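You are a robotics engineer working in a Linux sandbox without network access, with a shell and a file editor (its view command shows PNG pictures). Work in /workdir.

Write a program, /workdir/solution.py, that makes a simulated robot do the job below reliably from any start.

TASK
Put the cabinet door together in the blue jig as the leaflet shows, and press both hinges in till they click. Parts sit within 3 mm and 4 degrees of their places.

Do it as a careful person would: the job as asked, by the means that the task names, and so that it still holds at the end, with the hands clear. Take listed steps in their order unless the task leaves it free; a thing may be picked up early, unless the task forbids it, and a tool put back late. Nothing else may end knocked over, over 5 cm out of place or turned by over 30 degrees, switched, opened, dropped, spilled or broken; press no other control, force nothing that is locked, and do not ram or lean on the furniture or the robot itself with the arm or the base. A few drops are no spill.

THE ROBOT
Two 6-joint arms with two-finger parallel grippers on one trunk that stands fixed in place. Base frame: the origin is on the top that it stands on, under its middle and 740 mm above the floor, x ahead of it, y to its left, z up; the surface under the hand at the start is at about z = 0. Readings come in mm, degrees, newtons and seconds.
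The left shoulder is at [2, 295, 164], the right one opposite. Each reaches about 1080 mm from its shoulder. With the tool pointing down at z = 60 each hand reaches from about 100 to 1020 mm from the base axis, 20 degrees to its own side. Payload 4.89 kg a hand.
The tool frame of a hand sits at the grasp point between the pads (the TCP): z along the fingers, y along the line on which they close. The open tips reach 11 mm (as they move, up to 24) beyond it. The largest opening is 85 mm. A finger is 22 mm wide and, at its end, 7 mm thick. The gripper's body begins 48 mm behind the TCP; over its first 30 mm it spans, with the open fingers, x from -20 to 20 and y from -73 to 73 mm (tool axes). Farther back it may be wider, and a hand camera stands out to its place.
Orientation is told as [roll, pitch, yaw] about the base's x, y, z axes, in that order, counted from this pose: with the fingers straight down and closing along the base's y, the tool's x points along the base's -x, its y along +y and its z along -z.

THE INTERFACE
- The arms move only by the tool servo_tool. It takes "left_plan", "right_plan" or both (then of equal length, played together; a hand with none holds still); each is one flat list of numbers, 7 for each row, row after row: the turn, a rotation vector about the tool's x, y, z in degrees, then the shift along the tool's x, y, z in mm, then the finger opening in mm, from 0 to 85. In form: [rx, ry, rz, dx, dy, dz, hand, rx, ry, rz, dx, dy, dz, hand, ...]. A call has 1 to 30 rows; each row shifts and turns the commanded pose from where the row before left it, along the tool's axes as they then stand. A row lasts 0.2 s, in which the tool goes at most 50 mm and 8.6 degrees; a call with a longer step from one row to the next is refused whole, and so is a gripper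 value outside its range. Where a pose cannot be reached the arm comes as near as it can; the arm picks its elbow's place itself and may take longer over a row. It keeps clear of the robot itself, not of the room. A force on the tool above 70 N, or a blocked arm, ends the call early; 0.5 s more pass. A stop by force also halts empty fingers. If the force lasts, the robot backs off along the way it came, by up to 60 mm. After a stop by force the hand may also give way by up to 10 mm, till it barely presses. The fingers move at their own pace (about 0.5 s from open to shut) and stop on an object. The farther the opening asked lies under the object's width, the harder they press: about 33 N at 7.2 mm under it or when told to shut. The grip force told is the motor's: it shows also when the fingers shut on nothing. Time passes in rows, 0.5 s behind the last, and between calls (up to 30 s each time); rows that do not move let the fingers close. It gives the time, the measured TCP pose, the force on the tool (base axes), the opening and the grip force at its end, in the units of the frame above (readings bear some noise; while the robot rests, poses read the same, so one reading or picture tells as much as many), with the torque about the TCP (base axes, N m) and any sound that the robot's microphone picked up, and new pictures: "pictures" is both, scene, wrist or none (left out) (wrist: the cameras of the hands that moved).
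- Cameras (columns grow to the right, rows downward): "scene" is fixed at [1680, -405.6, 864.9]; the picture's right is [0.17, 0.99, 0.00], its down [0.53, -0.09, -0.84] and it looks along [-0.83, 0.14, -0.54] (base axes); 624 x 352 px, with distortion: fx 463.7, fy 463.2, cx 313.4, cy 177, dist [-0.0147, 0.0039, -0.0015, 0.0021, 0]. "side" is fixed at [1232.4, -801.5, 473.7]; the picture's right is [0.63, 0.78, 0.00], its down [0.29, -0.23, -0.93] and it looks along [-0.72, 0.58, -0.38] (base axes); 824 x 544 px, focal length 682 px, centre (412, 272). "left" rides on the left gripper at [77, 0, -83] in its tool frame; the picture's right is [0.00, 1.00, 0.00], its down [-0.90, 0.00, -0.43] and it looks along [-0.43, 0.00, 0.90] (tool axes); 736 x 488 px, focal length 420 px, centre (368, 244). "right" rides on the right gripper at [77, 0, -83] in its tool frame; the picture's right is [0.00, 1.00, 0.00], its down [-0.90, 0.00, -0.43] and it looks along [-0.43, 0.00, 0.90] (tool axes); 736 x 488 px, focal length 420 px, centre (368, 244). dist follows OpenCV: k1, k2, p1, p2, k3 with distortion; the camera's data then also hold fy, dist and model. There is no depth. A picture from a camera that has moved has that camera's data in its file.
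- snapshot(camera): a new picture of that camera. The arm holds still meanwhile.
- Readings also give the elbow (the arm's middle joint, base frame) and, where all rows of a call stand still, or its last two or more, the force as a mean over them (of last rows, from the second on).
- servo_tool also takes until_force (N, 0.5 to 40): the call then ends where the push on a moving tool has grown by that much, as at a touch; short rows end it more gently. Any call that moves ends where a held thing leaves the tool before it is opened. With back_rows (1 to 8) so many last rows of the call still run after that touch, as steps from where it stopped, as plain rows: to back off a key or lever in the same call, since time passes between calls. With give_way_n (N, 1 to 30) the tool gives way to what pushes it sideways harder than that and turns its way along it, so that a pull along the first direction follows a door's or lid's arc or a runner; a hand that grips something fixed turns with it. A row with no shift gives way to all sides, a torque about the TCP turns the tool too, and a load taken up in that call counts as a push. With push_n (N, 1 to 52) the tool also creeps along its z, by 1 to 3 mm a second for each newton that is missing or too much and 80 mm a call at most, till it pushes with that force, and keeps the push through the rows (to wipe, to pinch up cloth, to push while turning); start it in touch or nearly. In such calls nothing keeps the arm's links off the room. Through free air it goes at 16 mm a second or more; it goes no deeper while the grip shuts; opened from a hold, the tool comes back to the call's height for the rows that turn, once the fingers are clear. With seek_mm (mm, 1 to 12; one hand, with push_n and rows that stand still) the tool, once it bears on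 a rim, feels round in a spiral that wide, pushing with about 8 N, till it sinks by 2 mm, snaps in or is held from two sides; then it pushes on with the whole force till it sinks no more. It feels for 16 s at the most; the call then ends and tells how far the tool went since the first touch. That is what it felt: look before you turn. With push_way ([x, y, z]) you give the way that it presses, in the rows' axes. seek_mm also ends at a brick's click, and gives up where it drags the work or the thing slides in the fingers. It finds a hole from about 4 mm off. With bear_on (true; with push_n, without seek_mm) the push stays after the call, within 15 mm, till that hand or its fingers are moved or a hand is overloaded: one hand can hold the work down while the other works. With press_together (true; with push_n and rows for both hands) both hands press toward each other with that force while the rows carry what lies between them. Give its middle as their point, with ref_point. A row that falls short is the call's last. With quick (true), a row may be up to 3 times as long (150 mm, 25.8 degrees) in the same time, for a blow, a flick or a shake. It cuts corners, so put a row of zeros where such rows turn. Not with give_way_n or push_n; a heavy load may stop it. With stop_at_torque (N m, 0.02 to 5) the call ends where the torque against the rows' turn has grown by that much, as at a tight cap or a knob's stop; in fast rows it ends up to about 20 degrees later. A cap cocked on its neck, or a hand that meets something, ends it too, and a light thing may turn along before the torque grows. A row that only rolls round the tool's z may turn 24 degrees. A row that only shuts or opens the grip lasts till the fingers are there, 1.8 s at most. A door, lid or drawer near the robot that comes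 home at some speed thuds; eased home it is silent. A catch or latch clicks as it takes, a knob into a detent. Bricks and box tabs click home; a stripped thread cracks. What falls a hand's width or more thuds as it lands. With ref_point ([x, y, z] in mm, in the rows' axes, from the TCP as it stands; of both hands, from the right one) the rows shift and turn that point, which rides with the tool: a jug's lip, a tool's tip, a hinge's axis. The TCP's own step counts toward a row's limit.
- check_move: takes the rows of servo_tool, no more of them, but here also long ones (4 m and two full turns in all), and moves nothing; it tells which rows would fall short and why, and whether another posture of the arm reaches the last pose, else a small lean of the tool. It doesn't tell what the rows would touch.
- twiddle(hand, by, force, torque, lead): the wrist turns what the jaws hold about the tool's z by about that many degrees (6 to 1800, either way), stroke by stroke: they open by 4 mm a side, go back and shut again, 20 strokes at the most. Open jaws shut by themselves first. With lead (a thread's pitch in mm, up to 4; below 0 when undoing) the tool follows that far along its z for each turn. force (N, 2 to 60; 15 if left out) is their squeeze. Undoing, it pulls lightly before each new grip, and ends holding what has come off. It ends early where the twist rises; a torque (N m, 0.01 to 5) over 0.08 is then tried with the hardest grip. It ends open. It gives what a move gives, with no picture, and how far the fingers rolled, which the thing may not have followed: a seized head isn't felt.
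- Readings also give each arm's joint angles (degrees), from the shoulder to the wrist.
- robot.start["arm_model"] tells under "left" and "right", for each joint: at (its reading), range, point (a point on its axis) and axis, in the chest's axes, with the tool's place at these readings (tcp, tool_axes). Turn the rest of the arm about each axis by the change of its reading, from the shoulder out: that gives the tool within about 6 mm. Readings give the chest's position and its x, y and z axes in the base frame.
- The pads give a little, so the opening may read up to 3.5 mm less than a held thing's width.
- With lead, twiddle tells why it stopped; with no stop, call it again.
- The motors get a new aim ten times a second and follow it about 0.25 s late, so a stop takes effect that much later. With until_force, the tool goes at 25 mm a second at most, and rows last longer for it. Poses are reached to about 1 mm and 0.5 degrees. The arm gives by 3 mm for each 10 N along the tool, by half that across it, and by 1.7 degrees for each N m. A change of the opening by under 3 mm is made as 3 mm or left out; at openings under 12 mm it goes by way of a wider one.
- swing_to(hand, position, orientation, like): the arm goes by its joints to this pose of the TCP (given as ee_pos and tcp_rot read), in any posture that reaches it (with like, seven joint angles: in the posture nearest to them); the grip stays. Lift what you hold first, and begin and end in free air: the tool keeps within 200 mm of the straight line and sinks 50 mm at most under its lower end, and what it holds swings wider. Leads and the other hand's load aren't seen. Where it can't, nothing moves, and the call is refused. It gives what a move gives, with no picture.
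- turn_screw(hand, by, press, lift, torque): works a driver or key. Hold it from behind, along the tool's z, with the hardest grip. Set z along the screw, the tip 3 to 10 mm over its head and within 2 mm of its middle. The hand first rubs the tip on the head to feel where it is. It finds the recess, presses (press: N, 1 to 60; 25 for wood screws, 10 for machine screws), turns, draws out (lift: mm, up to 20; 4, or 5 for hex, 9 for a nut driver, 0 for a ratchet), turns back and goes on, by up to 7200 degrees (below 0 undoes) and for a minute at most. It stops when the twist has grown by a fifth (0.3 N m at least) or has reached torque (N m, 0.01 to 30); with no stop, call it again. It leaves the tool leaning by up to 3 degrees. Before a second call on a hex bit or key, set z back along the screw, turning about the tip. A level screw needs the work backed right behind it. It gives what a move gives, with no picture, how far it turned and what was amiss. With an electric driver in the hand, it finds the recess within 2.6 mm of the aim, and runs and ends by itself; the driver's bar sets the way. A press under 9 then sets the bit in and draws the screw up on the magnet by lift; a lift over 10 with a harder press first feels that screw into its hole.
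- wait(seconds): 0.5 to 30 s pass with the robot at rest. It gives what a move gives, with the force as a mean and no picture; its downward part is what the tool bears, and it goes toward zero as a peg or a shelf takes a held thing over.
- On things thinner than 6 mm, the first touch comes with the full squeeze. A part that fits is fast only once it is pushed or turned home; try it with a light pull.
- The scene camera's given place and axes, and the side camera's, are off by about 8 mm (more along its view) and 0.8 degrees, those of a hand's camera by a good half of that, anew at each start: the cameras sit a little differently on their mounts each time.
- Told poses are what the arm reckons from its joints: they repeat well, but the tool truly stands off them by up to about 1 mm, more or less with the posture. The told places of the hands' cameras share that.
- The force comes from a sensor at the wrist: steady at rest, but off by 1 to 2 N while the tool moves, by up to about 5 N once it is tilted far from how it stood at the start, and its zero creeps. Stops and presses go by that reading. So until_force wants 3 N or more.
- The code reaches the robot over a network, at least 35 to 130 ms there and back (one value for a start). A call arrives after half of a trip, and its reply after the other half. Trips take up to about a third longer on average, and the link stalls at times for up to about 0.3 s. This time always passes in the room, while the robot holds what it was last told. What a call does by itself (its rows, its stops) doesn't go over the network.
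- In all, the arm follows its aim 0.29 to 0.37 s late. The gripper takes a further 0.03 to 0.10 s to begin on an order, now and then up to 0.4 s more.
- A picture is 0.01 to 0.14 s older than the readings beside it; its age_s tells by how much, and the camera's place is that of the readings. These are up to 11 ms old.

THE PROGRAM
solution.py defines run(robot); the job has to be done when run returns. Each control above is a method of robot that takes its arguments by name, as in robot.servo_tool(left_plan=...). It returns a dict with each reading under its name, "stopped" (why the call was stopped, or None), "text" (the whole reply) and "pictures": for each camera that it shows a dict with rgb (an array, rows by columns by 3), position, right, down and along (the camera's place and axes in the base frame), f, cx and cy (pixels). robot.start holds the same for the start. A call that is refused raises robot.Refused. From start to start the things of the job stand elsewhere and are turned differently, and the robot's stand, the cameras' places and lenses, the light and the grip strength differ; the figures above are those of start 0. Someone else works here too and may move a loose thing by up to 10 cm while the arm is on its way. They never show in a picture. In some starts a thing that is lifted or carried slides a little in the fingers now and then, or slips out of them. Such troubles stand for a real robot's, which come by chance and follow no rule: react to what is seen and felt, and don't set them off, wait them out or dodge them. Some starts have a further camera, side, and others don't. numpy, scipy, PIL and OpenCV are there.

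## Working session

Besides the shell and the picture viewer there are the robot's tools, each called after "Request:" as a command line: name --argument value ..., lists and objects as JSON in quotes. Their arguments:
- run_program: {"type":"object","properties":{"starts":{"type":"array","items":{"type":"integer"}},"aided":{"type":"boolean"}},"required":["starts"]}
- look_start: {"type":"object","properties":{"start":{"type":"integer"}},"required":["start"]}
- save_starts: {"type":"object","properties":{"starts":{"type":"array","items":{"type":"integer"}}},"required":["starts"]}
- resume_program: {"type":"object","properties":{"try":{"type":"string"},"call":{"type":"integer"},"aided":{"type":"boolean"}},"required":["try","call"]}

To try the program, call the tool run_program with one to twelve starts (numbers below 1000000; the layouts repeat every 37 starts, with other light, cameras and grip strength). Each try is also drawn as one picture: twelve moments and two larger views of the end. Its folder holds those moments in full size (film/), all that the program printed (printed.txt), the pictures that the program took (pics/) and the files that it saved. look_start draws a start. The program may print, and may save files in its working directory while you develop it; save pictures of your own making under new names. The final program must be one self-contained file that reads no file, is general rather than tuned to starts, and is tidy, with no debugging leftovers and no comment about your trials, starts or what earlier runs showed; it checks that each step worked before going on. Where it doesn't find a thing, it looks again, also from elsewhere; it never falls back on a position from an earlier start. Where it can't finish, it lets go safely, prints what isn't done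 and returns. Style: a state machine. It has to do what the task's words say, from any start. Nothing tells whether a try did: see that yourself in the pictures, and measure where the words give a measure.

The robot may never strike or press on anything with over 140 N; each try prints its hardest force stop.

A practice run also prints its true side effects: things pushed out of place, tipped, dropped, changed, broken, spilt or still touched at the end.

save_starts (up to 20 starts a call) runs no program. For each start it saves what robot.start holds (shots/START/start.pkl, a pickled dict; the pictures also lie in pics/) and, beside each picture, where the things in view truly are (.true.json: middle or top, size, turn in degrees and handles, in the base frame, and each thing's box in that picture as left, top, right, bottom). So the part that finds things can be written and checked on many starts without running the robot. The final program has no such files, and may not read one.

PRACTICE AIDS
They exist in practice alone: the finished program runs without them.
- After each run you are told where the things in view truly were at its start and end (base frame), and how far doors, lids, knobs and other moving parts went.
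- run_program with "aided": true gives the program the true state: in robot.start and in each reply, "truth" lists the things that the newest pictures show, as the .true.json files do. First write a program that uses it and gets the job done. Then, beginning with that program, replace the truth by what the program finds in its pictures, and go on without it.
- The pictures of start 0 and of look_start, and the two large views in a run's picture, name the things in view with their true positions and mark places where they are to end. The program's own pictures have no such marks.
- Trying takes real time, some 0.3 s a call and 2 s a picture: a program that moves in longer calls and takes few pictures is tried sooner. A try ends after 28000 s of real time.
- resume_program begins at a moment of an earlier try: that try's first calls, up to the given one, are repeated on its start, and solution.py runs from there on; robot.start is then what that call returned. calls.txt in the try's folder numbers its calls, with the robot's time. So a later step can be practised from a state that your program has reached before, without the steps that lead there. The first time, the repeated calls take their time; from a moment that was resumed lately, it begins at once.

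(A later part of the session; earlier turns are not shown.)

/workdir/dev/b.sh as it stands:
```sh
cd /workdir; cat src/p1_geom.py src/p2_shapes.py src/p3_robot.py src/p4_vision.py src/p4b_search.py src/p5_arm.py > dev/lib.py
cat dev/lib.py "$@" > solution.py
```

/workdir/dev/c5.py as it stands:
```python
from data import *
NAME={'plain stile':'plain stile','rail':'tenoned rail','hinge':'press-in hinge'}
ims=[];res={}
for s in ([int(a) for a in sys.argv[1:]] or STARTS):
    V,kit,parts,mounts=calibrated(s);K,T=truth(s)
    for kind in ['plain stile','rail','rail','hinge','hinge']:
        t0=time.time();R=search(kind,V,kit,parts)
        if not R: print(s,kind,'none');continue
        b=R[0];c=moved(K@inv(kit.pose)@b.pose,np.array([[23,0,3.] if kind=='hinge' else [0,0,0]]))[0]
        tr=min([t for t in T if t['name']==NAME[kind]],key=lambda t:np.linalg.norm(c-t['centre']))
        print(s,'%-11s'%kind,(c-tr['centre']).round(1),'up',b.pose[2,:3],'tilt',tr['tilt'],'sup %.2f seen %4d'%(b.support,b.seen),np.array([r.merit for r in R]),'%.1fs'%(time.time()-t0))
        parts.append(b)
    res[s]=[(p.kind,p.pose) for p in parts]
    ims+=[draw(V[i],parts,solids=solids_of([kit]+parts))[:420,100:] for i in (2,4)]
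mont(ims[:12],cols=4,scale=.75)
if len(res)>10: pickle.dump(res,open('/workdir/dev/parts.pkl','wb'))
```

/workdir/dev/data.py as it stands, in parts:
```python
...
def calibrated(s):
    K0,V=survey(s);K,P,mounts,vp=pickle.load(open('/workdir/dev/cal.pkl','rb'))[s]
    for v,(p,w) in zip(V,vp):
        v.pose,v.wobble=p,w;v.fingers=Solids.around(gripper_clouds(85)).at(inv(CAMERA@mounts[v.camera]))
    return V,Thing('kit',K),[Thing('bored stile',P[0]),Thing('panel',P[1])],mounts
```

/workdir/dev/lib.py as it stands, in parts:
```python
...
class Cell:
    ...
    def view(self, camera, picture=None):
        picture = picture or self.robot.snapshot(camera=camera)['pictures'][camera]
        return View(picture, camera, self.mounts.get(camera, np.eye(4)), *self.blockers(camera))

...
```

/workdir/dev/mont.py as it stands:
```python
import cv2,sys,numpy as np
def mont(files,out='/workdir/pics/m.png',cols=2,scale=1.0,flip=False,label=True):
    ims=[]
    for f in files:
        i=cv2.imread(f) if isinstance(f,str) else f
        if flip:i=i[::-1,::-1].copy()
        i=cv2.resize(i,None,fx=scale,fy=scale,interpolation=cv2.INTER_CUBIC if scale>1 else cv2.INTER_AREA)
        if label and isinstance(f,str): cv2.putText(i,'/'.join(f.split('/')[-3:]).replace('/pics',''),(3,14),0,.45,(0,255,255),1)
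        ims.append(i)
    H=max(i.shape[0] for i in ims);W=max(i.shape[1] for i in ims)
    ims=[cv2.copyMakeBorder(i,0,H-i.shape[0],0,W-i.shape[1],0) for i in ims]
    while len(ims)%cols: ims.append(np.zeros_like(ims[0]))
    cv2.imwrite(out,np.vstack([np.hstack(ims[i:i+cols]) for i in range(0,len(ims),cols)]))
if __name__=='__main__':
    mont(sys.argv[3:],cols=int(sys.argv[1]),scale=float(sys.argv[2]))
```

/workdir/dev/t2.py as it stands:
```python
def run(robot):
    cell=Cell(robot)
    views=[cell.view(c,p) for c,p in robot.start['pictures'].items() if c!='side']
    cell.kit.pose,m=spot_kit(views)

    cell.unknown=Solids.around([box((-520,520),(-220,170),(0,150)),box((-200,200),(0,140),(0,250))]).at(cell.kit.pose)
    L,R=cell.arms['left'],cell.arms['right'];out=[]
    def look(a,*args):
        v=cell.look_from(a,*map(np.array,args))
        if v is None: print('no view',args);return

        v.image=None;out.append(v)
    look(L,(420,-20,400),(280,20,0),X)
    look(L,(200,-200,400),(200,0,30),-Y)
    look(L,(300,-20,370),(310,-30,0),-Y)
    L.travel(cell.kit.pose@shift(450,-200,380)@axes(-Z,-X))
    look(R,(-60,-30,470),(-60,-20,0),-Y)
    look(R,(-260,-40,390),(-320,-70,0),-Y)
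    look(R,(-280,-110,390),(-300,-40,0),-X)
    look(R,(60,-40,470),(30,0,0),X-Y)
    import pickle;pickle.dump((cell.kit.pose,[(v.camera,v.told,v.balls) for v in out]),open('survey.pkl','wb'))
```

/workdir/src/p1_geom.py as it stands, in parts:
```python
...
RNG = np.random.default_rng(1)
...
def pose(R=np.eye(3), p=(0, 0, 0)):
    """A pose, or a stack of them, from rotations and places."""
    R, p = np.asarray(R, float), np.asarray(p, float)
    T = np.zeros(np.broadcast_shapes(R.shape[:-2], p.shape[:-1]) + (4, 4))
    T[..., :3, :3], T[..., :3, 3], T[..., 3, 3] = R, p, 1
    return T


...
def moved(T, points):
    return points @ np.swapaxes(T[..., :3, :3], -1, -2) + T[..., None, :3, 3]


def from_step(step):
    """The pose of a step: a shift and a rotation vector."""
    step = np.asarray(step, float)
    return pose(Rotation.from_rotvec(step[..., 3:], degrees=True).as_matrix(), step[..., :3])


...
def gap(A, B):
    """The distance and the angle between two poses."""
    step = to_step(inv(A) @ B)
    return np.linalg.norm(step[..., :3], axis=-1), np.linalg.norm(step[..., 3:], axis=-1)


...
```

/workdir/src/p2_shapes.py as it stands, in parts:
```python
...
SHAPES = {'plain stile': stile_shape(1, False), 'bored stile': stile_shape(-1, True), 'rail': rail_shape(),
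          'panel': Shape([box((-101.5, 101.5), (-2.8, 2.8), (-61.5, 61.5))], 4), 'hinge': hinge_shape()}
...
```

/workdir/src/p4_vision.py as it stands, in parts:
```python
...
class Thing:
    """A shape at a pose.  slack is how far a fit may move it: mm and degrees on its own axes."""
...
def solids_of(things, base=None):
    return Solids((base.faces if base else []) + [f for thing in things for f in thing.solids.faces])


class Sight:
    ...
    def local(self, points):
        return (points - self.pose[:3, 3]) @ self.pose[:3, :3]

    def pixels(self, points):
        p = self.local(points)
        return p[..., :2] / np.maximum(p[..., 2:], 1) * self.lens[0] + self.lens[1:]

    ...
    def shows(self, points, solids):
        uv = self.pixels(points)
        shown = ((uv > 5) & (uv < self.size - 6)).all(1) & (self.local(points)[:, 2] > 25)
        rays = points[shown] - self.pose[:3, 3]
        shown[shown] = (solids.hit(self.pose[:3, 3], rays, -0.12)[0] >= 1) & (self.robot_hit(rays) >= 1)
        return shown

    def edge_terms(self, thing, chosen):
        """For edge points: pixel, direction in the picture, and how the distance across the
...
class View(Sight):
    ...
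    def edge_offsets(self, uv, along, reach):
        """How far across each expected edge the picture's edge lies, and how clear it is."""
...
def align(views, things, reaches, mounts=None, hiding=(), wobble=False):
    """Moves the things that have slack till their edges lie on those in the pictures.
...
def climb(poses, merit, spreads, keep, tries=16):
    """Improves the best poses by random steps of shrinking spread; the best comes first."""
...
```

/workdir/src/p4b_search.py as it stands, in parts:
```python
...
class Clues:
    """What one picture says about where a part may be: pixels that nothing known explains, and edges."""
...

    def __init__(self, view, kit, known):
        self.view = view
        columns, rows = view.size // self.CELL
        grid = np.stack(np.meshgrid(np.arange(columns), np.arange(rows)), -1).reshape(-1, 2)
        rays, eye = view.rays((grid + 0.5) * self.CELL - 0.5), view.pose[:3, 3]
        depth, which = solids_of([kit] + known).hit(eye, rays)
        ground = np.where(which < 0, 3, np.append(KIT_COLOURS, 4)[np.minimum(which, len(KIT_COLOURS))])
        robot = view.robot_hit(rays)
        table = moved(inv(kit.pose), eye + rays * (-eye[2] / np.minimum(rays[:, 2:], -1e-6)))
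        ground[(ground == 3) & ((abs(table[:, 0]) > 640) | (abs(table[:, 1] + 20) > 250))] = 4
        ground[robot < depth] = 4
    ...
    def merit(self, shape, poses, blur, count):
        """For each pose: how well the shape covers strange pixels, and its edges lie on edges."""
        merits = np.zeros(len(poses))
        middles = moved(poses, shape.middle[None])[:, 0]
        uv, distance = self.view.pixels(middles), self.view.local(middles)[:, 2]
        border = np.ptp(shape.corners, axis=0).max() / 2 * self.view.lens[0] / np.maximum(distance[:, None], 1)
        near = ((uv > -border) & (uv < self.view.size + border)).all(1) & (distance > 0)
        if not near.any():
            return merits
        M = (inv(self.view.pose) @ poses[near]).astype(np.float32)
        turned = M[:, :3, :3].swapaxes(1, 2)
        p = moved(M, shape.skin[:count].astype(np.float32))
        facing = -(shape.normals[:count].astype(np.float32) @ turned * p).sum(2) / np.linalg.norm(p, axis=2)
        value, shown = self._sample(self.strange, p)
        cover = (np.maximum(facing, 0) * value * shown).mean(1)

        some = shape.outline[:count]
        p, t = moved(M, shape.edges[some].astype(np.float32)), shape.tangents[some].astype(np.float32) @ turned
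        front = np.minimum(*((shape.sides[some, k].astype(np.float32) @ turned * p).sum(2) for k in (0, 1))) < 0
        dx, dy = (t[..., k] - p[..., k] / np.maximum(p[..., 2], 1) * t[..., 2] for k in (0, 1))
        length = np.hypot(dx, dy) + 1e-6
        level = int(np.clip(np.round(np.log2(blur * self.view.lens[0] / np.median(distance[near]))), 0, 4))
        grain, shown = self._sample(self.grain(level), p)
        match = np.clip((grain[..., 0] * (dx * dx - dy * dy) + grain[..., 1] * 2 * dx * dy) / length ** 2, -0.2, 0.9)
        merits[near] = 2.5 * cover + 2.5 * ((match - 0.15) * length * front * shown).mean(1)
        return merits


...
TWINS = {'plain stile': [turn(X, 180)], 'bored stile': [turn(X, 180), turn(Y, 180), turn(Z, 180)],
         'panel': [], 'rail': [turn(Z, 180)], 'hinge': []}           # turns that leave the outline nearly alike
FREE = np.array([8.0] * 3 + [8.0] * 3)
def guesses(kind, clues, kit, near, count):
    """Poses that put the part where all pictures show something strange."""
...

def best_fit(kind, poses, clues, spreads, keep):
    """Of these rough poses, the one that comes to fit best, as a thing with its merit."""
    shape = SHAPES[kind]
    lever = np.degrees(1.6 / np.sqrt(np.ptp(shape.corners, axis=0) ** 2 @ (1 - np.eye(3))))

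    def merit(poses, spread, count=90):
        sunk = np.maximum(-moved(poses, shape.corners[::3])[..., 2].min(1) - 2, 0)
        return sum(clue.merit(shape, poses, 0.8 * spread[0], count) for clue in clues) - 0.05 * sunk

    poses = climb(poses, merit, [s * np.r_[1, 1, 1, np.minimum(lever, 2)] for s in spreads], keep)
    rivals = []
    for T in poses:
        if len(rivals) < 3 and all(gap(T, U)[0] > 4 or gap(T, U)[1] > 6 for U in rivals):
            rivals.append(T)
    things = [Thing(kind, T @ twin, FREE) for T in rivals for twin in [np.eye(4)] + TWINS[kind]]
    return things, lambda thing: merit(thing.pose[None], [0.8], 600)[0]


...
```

View /workdir/pics/m.png

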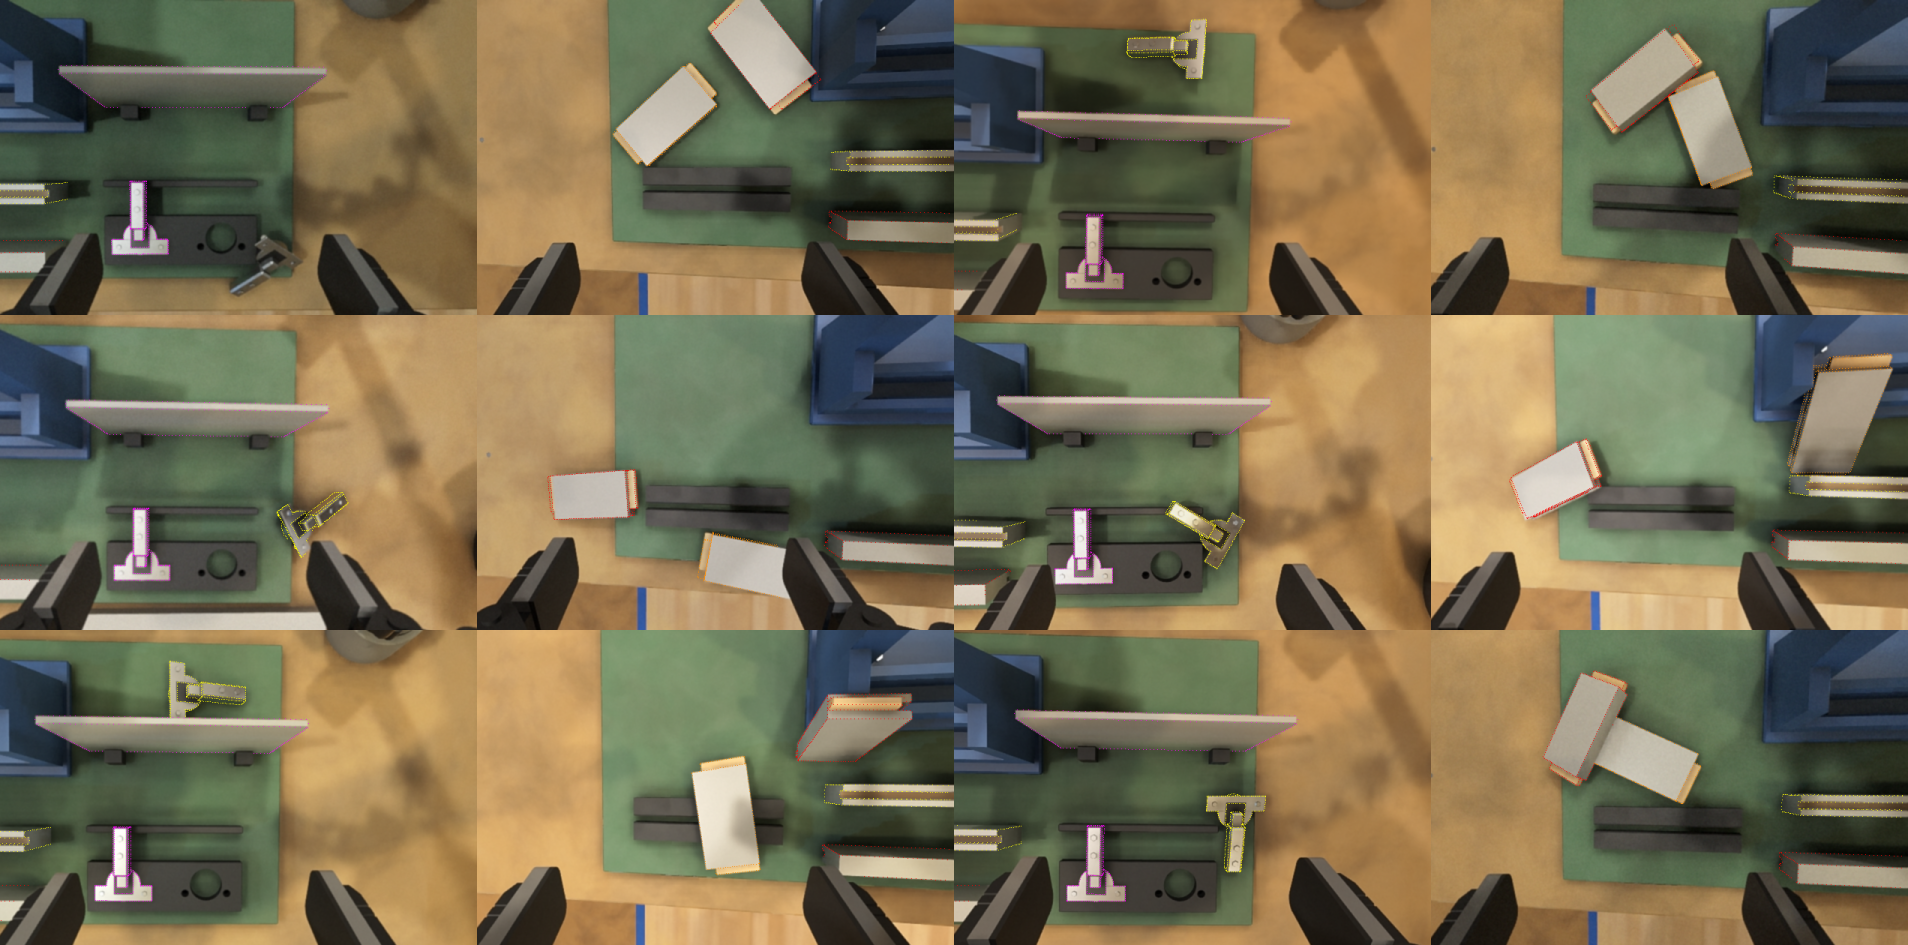

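```bash
cd /workdir && python3 - <<'E'
p='src/p4b_search.py';s=open(p).read()
s=s.replace("""        cover = (np.maximum(facing, 0) * value * shown).mean(1)
""","""        nearness = np.minimum(self.range / np.maximum(p[..., 2], 1), 1.5) ** 2
        cover = (np.maximum(facing, 0) * nearness * value * shown).mean(1)
""")
s=s.replace("""    def __init__(self, view, kit, known):
        self.view = view
""","""    def __init__(self, view, kit, known, near=None):
        self.view = view
        self.range = view.pose[2, 3] - 30 if near is None else max(view.local(near)[2], 80)
""")
a=s.index('def best_fit')
s=s[:a]+'''def best_fit(kind, poses, clues, hiding, spreads, keep):
    """Brings rough poses to fit the pictures; gives things, the best first."""
    shape, views = SHAPES[kind], [clue.view for clue in clues]
    lever = np.minimum(np.degrees(2.5 / np.sqrt(np.ptp(shape.corners, axis=0) ** 2 @ (1 - np.eye(3)))), 2)

    def merit(poses, spread, count=90):
        sunk = np.maximum(-moved(poses, shape.corners[::3])[..., 2].min(1) - 2, 0)
        return sum(clue.merit(shape, poses, 0.8 * spread[0], count) for clue in clues) - 0.05 * sunk

    def polished(T):
        thing = Thing(kind, T, FREE)
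        align(views, [thing], [5, 4, 4, 3, 3, 2, 2], hiding=hiding)
        thing.merit = merit(thing.pose[None], [1.0], 600)[0] * thing.support
        return thing

    def distinct(poses, count):
        chosen = []
        for T in poses:
            if len(chosen) < count and all(gap(T, U)[0] > 3 or gap(T, U)[1] > 4 for U in chosen):
                chosen.append(T)
        return chosen

    steps = [s * np.r_[1, 1, 1, lever] for s in spreads]
    things = [polished(T) for T in distinct(climb(poses, merit, steps, keep), 4)]
    best = max(things, key=lambda thing: thing.merit)
    for twin in [np.eye(4)] + TWINS[kind]:
        shaken = best.pose @ twin @ from_step(RNG.normal(size=(12, 6)) * 2 * steps[-1])
        things += [polished(T) for T in [best.pose @ twin] + distinct(climb(shaken, merit, steps[-2:], [12, 6]), 2)]
    return sorted(things, key=lambda thing: -thing.merit)


def search(kind, views, kit, known, near=None):
    """Looks for a part of this kind among what the known things leave unexplained."""
    clues = [Clues(view, kit, known, near) for view in views]
    poses = guesses(kind, clues, kit, near, 8000)
    if not len(poses):
        return None
    return best_fit(kind, poses, clues, [kit] + known, [7, 4, 2, 1], [150, 60, 24, 12])
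'''
open(p,'w').write(s)
p='dev/c5.py';s=open(p).read()
s=s.replace("np.array([r.merit for r in R]),","'merit %.2f'%b.merit,'twin',[(round(r.merit,2),round(r.support,2)) for r in R if gap(r.pose,b.pose)[1]>90 and (kind!='rail' or r.pose[:3,0]@b.pose[:3,0]<0) and ('stile' not in kind or r.pose[:3,2]@b.pose[:3,2]<0)][:1],").replace("(round(r.merit,2),round(r.support,2))","'%.2f %.2f'%(r.merit,r.support)")
open(p,'w').write(s)
E
sh dev/b.sh dev/t2.py; cd dev; python3 c5.py | cut -c1-150
```

```text
0 plain stile [-0.1  0.8 -0.9] up [0. 0. 1.] tilt 0 sup 0.96 seen 1792 merit 6.23 twin ['5.05 0.92'] 6.8s
0 rail        [ 0.7 -1.   0. ] up [ 0.02  1.   -0.  ] tilt 90 sup 0.88 seen 1096 merit 5.14 twin ['4.35 0.91'] 5.1s
0 rail        [0.3 0.1 0.6] up [ 0.24 -0.97  0.01] tilt 90 sup 0.90 seen  911 merit 4.55 twin ['4.49 0.89'] 5.6s
0 hinge       [0.  0.2 1.2] up [0.01 0.   1.  ] tilt 0 sup 0.86 seen 1746 merit 5.41 twin [] 4.1s
0 hinge       [  83.8 -477.8  -14.5] up [ 0.21  0.07 -0.98] tilt 0 sup 0.45 seen 1336 merit 0.86 twin ['0.63 0.41'] 3.6s
1 plain stile [ 0.  -0.2 -0.6] up [-0. -0.  1.] tilt 0 sup 0.95 seen 2032 merit 6.27 twin ['4.58 0.94'] 6.3s
1 rail        [ 0.2 -0.4  0.9] up [ 0.01 -1.   -0.  ] tilt 90 sup 0.90 seen 1154 merit 5.11 twin ['4.80 0.89'] 4.8s
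1 rail        [-0.2 -0.5  0.4] up [-0. -1.  0.] tilt 90 sup 0.89 seen 1087 merit 5.02 twin ['4.60 0.86'] 3.8s
1 hinge       [-0.  -0.1  0.9] up [0.07 0.01 1.  ] tilt 4 sup 0.88 seen 1795 merit 5.26 twin [] 4.6s
1 hinge       [-0.1  0.2 -0.4] up [0.18 0.02 0.98] tilt 11 sup 0.87 seen 1192 merit 3.55 twin [] 5.2s
2 plain stile [-0.2 -0.4 -0.7] up [-0.    0.01  1.  ] tilt 0 sup 0.97 seen 1798 merit 5.96 twin ['4.56 0.94'] 7.5s
2 rail        [-0.5  0.4  0.2] up [-0.02  1.   -0.  ] tilt 90 sup 0.98 seen  849 merit 4.98 twin ['4.33 0.82'] 4.9s
2 rail        [-0.5  0.6  0.3] up [-0.01 -1.    0.01] tilt 90 sup 0.93 seen  923 merit 4.08 twin ['3.73 0.78'] 4.7s
2 hinge       [-0.2  0.3  0.9] up [0. 0. 1.] tilt 0 sup 0.92 seen 1749 merit 6.12 twin [] 6.1s
2 hinge       [ 107.2 -499.5  -20.3] up [ 0.18 -0.03 -0.98] tilt 0 sup 0.56 seen 1143 merit 1.10 twin [] 4.6s
4 plain stile [-0.1 -0.3 -0.6] up [ 0. -0.  1.] tilt 0 sup 0.89 seen 1932 merit 5.68 twin ['4.22 0.93'] 7.4s
4 rail        [ 0.4 -0.2  1. ] up [ 0.  1. -0.] tilt 90 sup 0.92 seen 1211 merit 5.85 twin ['4.72 0.79'] 5.4s
4 rail        [-0.1  0.2  0.9] up [ 0.22 -0.98 -0.  ] tilt 90 sup 0.98 seen  995 merit 4.84 twin ['3.70 0.75'] 5.2s
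4 hinge       [-0.4  0.2  0.8] up [0. 0. 1.] tilt 0 sup 0.88 seen 1686 merit 5.83 twin [] 5.7s
4 hinge       [-0.2  0.2  0.2] up [-0.27  0.    0.96] tilt 17 sup 0.86 seen 1350 merit 3.98 twin [] 5.9s
5 plain stile [ 0.2 -0.2  0.7] up [-0.01 -0.02  1.  ] tilt 0 sup 0.95 seen 1776 merit 5.30 twin ['4.31 0.93'] 8.5s
5 rail        [-0.7 -0.3  1. ] up [0.01 1.   0.  ] tilt 90 sup 0.97 seen 1101 merit 5.58 twin ['4.95 0.92'] 5.5s
5 rail        [ 0.6 -0.  -0.4] up [-0.33 -0.94  0.04] tilt 88 sup 0.79 seen  867 merit 3.40 twin ['3.33 0.77'] 4.4s
5 hinge       [-0.2  0.3  0.7] up [-0.  0.  1.] tilt 0 sup 0.85 seen 1609 merit 4.98 twin [] 5.7s
5 hinge       [  61.7 -468.6  -18.5] up [ 0.14 -0.13 -0.98] tilt 0 sup 0.47 seen 1532 merit 1.01 twin ['0.71 0.43'] 5.2s
8 plain stile [ 131.2 -670.6   21. ] up [-0.07  0.92 -0.38] tilt 90 sup 0.70 seen 1013 merit 2.39 twin ['1.63 0.65'] 6.2s
8 rail        [ 0.4 -1.  -0.5] up [-0.03  1.   -0.  ] tilt 90 sup 0.92 seen  800 merit 3.89 twin ['3.81 0.81'] 5.4s
8 rail        [ 1.  -0.9  1.5] up [-0.01  0.99  0.11] tilt 98 sup 0.91 seen  949 merit 3.73 twin ['3.04 0.79'] 5.7s
8 hinge       [-0.  -0.5  1.2] up [0.01 0.01 1.  ] tilt 0 sup 0.86 seen 1457 merit 4.67 twin [] 6.0s
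8 hinge       [0.3 0.7 0.7] up [-0.36  0.22  0.91] tilt 26 sup 0.81 seen 1144 merit 2.58 twin ['0.44 0.21'] 5.4s
13 plain stile [-0.2  0.4 -0.3] up [-0.   -0.01  1.  ] tilt 0 sup 0.97 seen 2003 merit 6.33 twin ['5.17 0.96'] 7.9s
13 rail        [-0.4  0.   1.1] up [-0.    0.82 -0.57] tilt 55 sup 0.86 seen 1237 merit 6.11 twin ['5.36 0.77'] 7.4s
13 rail        [-1.  -0.6  0.2] up [-0.15  0.97  0.2 ] tilt 102 sup 0.86 seen 1269 merit 4.21 twin ['3.06 0.77'] 5.8s
13 hinge       [-0.1  0.2  1.2] up [0. 0. 1.] tilt 0 sup 0.90 seen 1741 merit 5.92 twin [] 6.6s
13 hinge       [0.  0.4 0.6] up [0.06 0.07 1.  ] tilt 5 sup 0.90 seen 1009 merit 3.38 twin [] 6.2s
16 plain stile [ 0.1  0.7 -0.5] up [-0.  0.  1.] tilt 0 sup 0.97 seen 1885 merit 6.04 twin ['4.58 0.93'] 8.3s
16 rail        [0.1 0.3 0.3] up [-0.02  1.   -0.  ] tilt 90 sup 0.99 seen  862 merit 5.58 twin ['4.47 0.81'] 5.4s
16 rail        [ 0.2 -0.2  0.8] up [0.   0.21 0.98] tilt 12 sup 0.93 seen 1240 merit 4.73 twin ['3.62 0.80'] 6.7s
16 hinge       [-0.2  0.3  1.1] up [0.01 0.01 1.  ] tilt 0 sup 0.88 seen 1736 merit 5.90 twin [] 6.1s
16 hinge       [-0.7  0.1  0.2] up [-0.29  0.    0.96] tilt 17 sup 0.89 seen 1024 merit 3.20 twin [] 5.2s
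19 plain stile [-0.2 -0.5  0.9] up [-0.01  0.01  1.  ] tilt 0 sup 0.94 seen 1699 merit 4.94 twin ['3.65 0.95'] 7.5s
19 rail        [ 0.1 -0.5  1.3] up [-0.02  1.    0.  ] tilt 90 sup 0.89 seen 1158 merit 5.11 twin ['4.92 0.87'] 6.1s
19 rail        [-0.5 -0.9  0.3] up [ 0.05  1.   -0.  ] tilt 90 sup 0.88 seen 1265 merit 4.97 twin ['4.16 0.89'] 6.2s
19 hinge       [-0.1 -1.   1.7] up [0.   0.01 1.  ] tilt 0 sup 0.88 seen 1732 merit 5.84 twin [] 6.6s
19 hinge       [ 0.2 -0.3  0.1] up [-0.01 -0.01  1.  ] tilt 0 sup 0.87 seen  929 merit 3.28 twin [] 5.1s
23 plain stile [ 0.4 -0.  -0.3] up [0.   0.01 1.  ] tilt 0 sup 0.93 seen 1827 merit 5.87 twin ['4.42 0.90'] 8.4s
23 rail        [-0.3 -0.   1. ] up [ 0.    1.   -0.07] tilt 86 sup 0.98 seen 1150 merit 5.92 twin ['4.50 0.79'] 6.1s
23 rail        [ 0.7 -1.   0.8] up [-0.06  1.   -0.07] tilt 87 sup 0.96 seen  808 merit 4.25 twin ['3.35 0.84'] 6.1s
23 hinge       [-0.3  0.3  1. ] up [0. 0. 1.] tilt 0 sup 0.88 seen 1614 merit 5.26 twin [] 6.6s
23 hinge       [ 102.7 -483.3  -13.3] up [ 0.04 -0.21 -0.98] tilt 0 sup 0.42 seen 1471 merit 0.97 twin ['0.77 0.39'] 5.6s
25 plain stile [ 0.3  0.  -0.4] up [0.   0.01 1.  ] tilt 0 sup 0.91 seen 1986 merit 5.82 twin ['4.07 0.91'] 7.9s
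25 rail        [0.2 0.3 2.1] up [ 0.01 -1.   -0.04] tilt 90 sup 0.81 seen 1111 merit 4.70 twin ['4.44 0.79'] 5.4s
25 rail        [-0.2  0.1  1.7] up [ 0.37 -0.93 -0.  ] tilt 90 sup 1.00 seen  746 merit 3.62 twin ['2.52 0.73'] 5.6s
25 hinge       [-0.2  0.3  1. ] up [0. 0. 1.] tilt 0 sup 0.89 seen 1713 merit 5.89 twin [] 5.8s
25 hinge       [-0.8 -0.  -0.5] up [-0.31 -0.01  0.95] tilt 17 sup 0.90 seen  942 merit 3.63 twin [] 3.4s
26 plain stile [ 0.  -0.3 -0.5] up [ 0. -0.  1.] tilt 0 sup 0.90 seen 1784 merit 5.32 twin ['4.43 0.85'] 5.9s
26 rail        [-0.8  0.2  0.7] up [0. 1. 0.] tilt 90 sup 0.88 seen 1109 merit 4.40 twin ['3.85 0.86'] 5.3s
26 rail        [-0.4  0.5  0.7] up [-0.02 -0.99  0.12] tilt 83 sup 0.99 seen  711 merit 4.28 twin ['4.03 0.88'] 5.4s
26 hinge       [-0.7  0.1  1. ] up [ 0.07 -0.05  1.  ] tilt 5 sup 0.85 seen 1815 merit 6.16 twin [] 5.9s
26 hinge       [-0.3  0.8  0.4] up [-0.25 -0.39  0.89] tilt 28 sup 0.84 seen  678 merit 1.85 twin ['0.55 0.47'] 4.4s
```

```bash
cd /workdir/dev && cat > c6.py <<'E'
from data import *
res=pickle.load(open('parts.pkl','rb'));ims=[]
for s,k in [(0,3),(0,4),(25,3),(5,4)]:
    V,kit,_,m=calibrated(s);P=[Thing(*p) for p in res[s]];t=P[k]
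    for i in (3,4,5):
        v=V[i];im=cv2.resize(v.image[...,::-1].clip(0,255).astype(np.uint8),None,fx=3,fy=3,interpolation=cv2.INTER_CUBIC)
        sh=v.shows(moved(t.pose,t.shape.edges),solids_of([kit]+P))
        if sh.sum()<3: continue
        uv,al,f,_,_=v.edge_terms(t,sh);o,c=v.edge_offsets(uv,al,2)
        for u,a,b in zip(uv,o,c): cv2.circle(im,tuple(((u+.5)*3-.5).round().astype(int)),1,(0,255,0) if b>.4 and abs(a)<1.2 else (0,0,255),-1)
        c=(v.pixels(t.pose[:3,3])*3).astype(int);im=cv2.copyMakeBorder(im,300,300,300,300,0)
        ims.append(im[c[1]+70:c[1]+530,c[0]+70:c[0]+530])
mont(ims,cols=4,scale=1)
E
python3 c6.py
```

```text
(no output)
```

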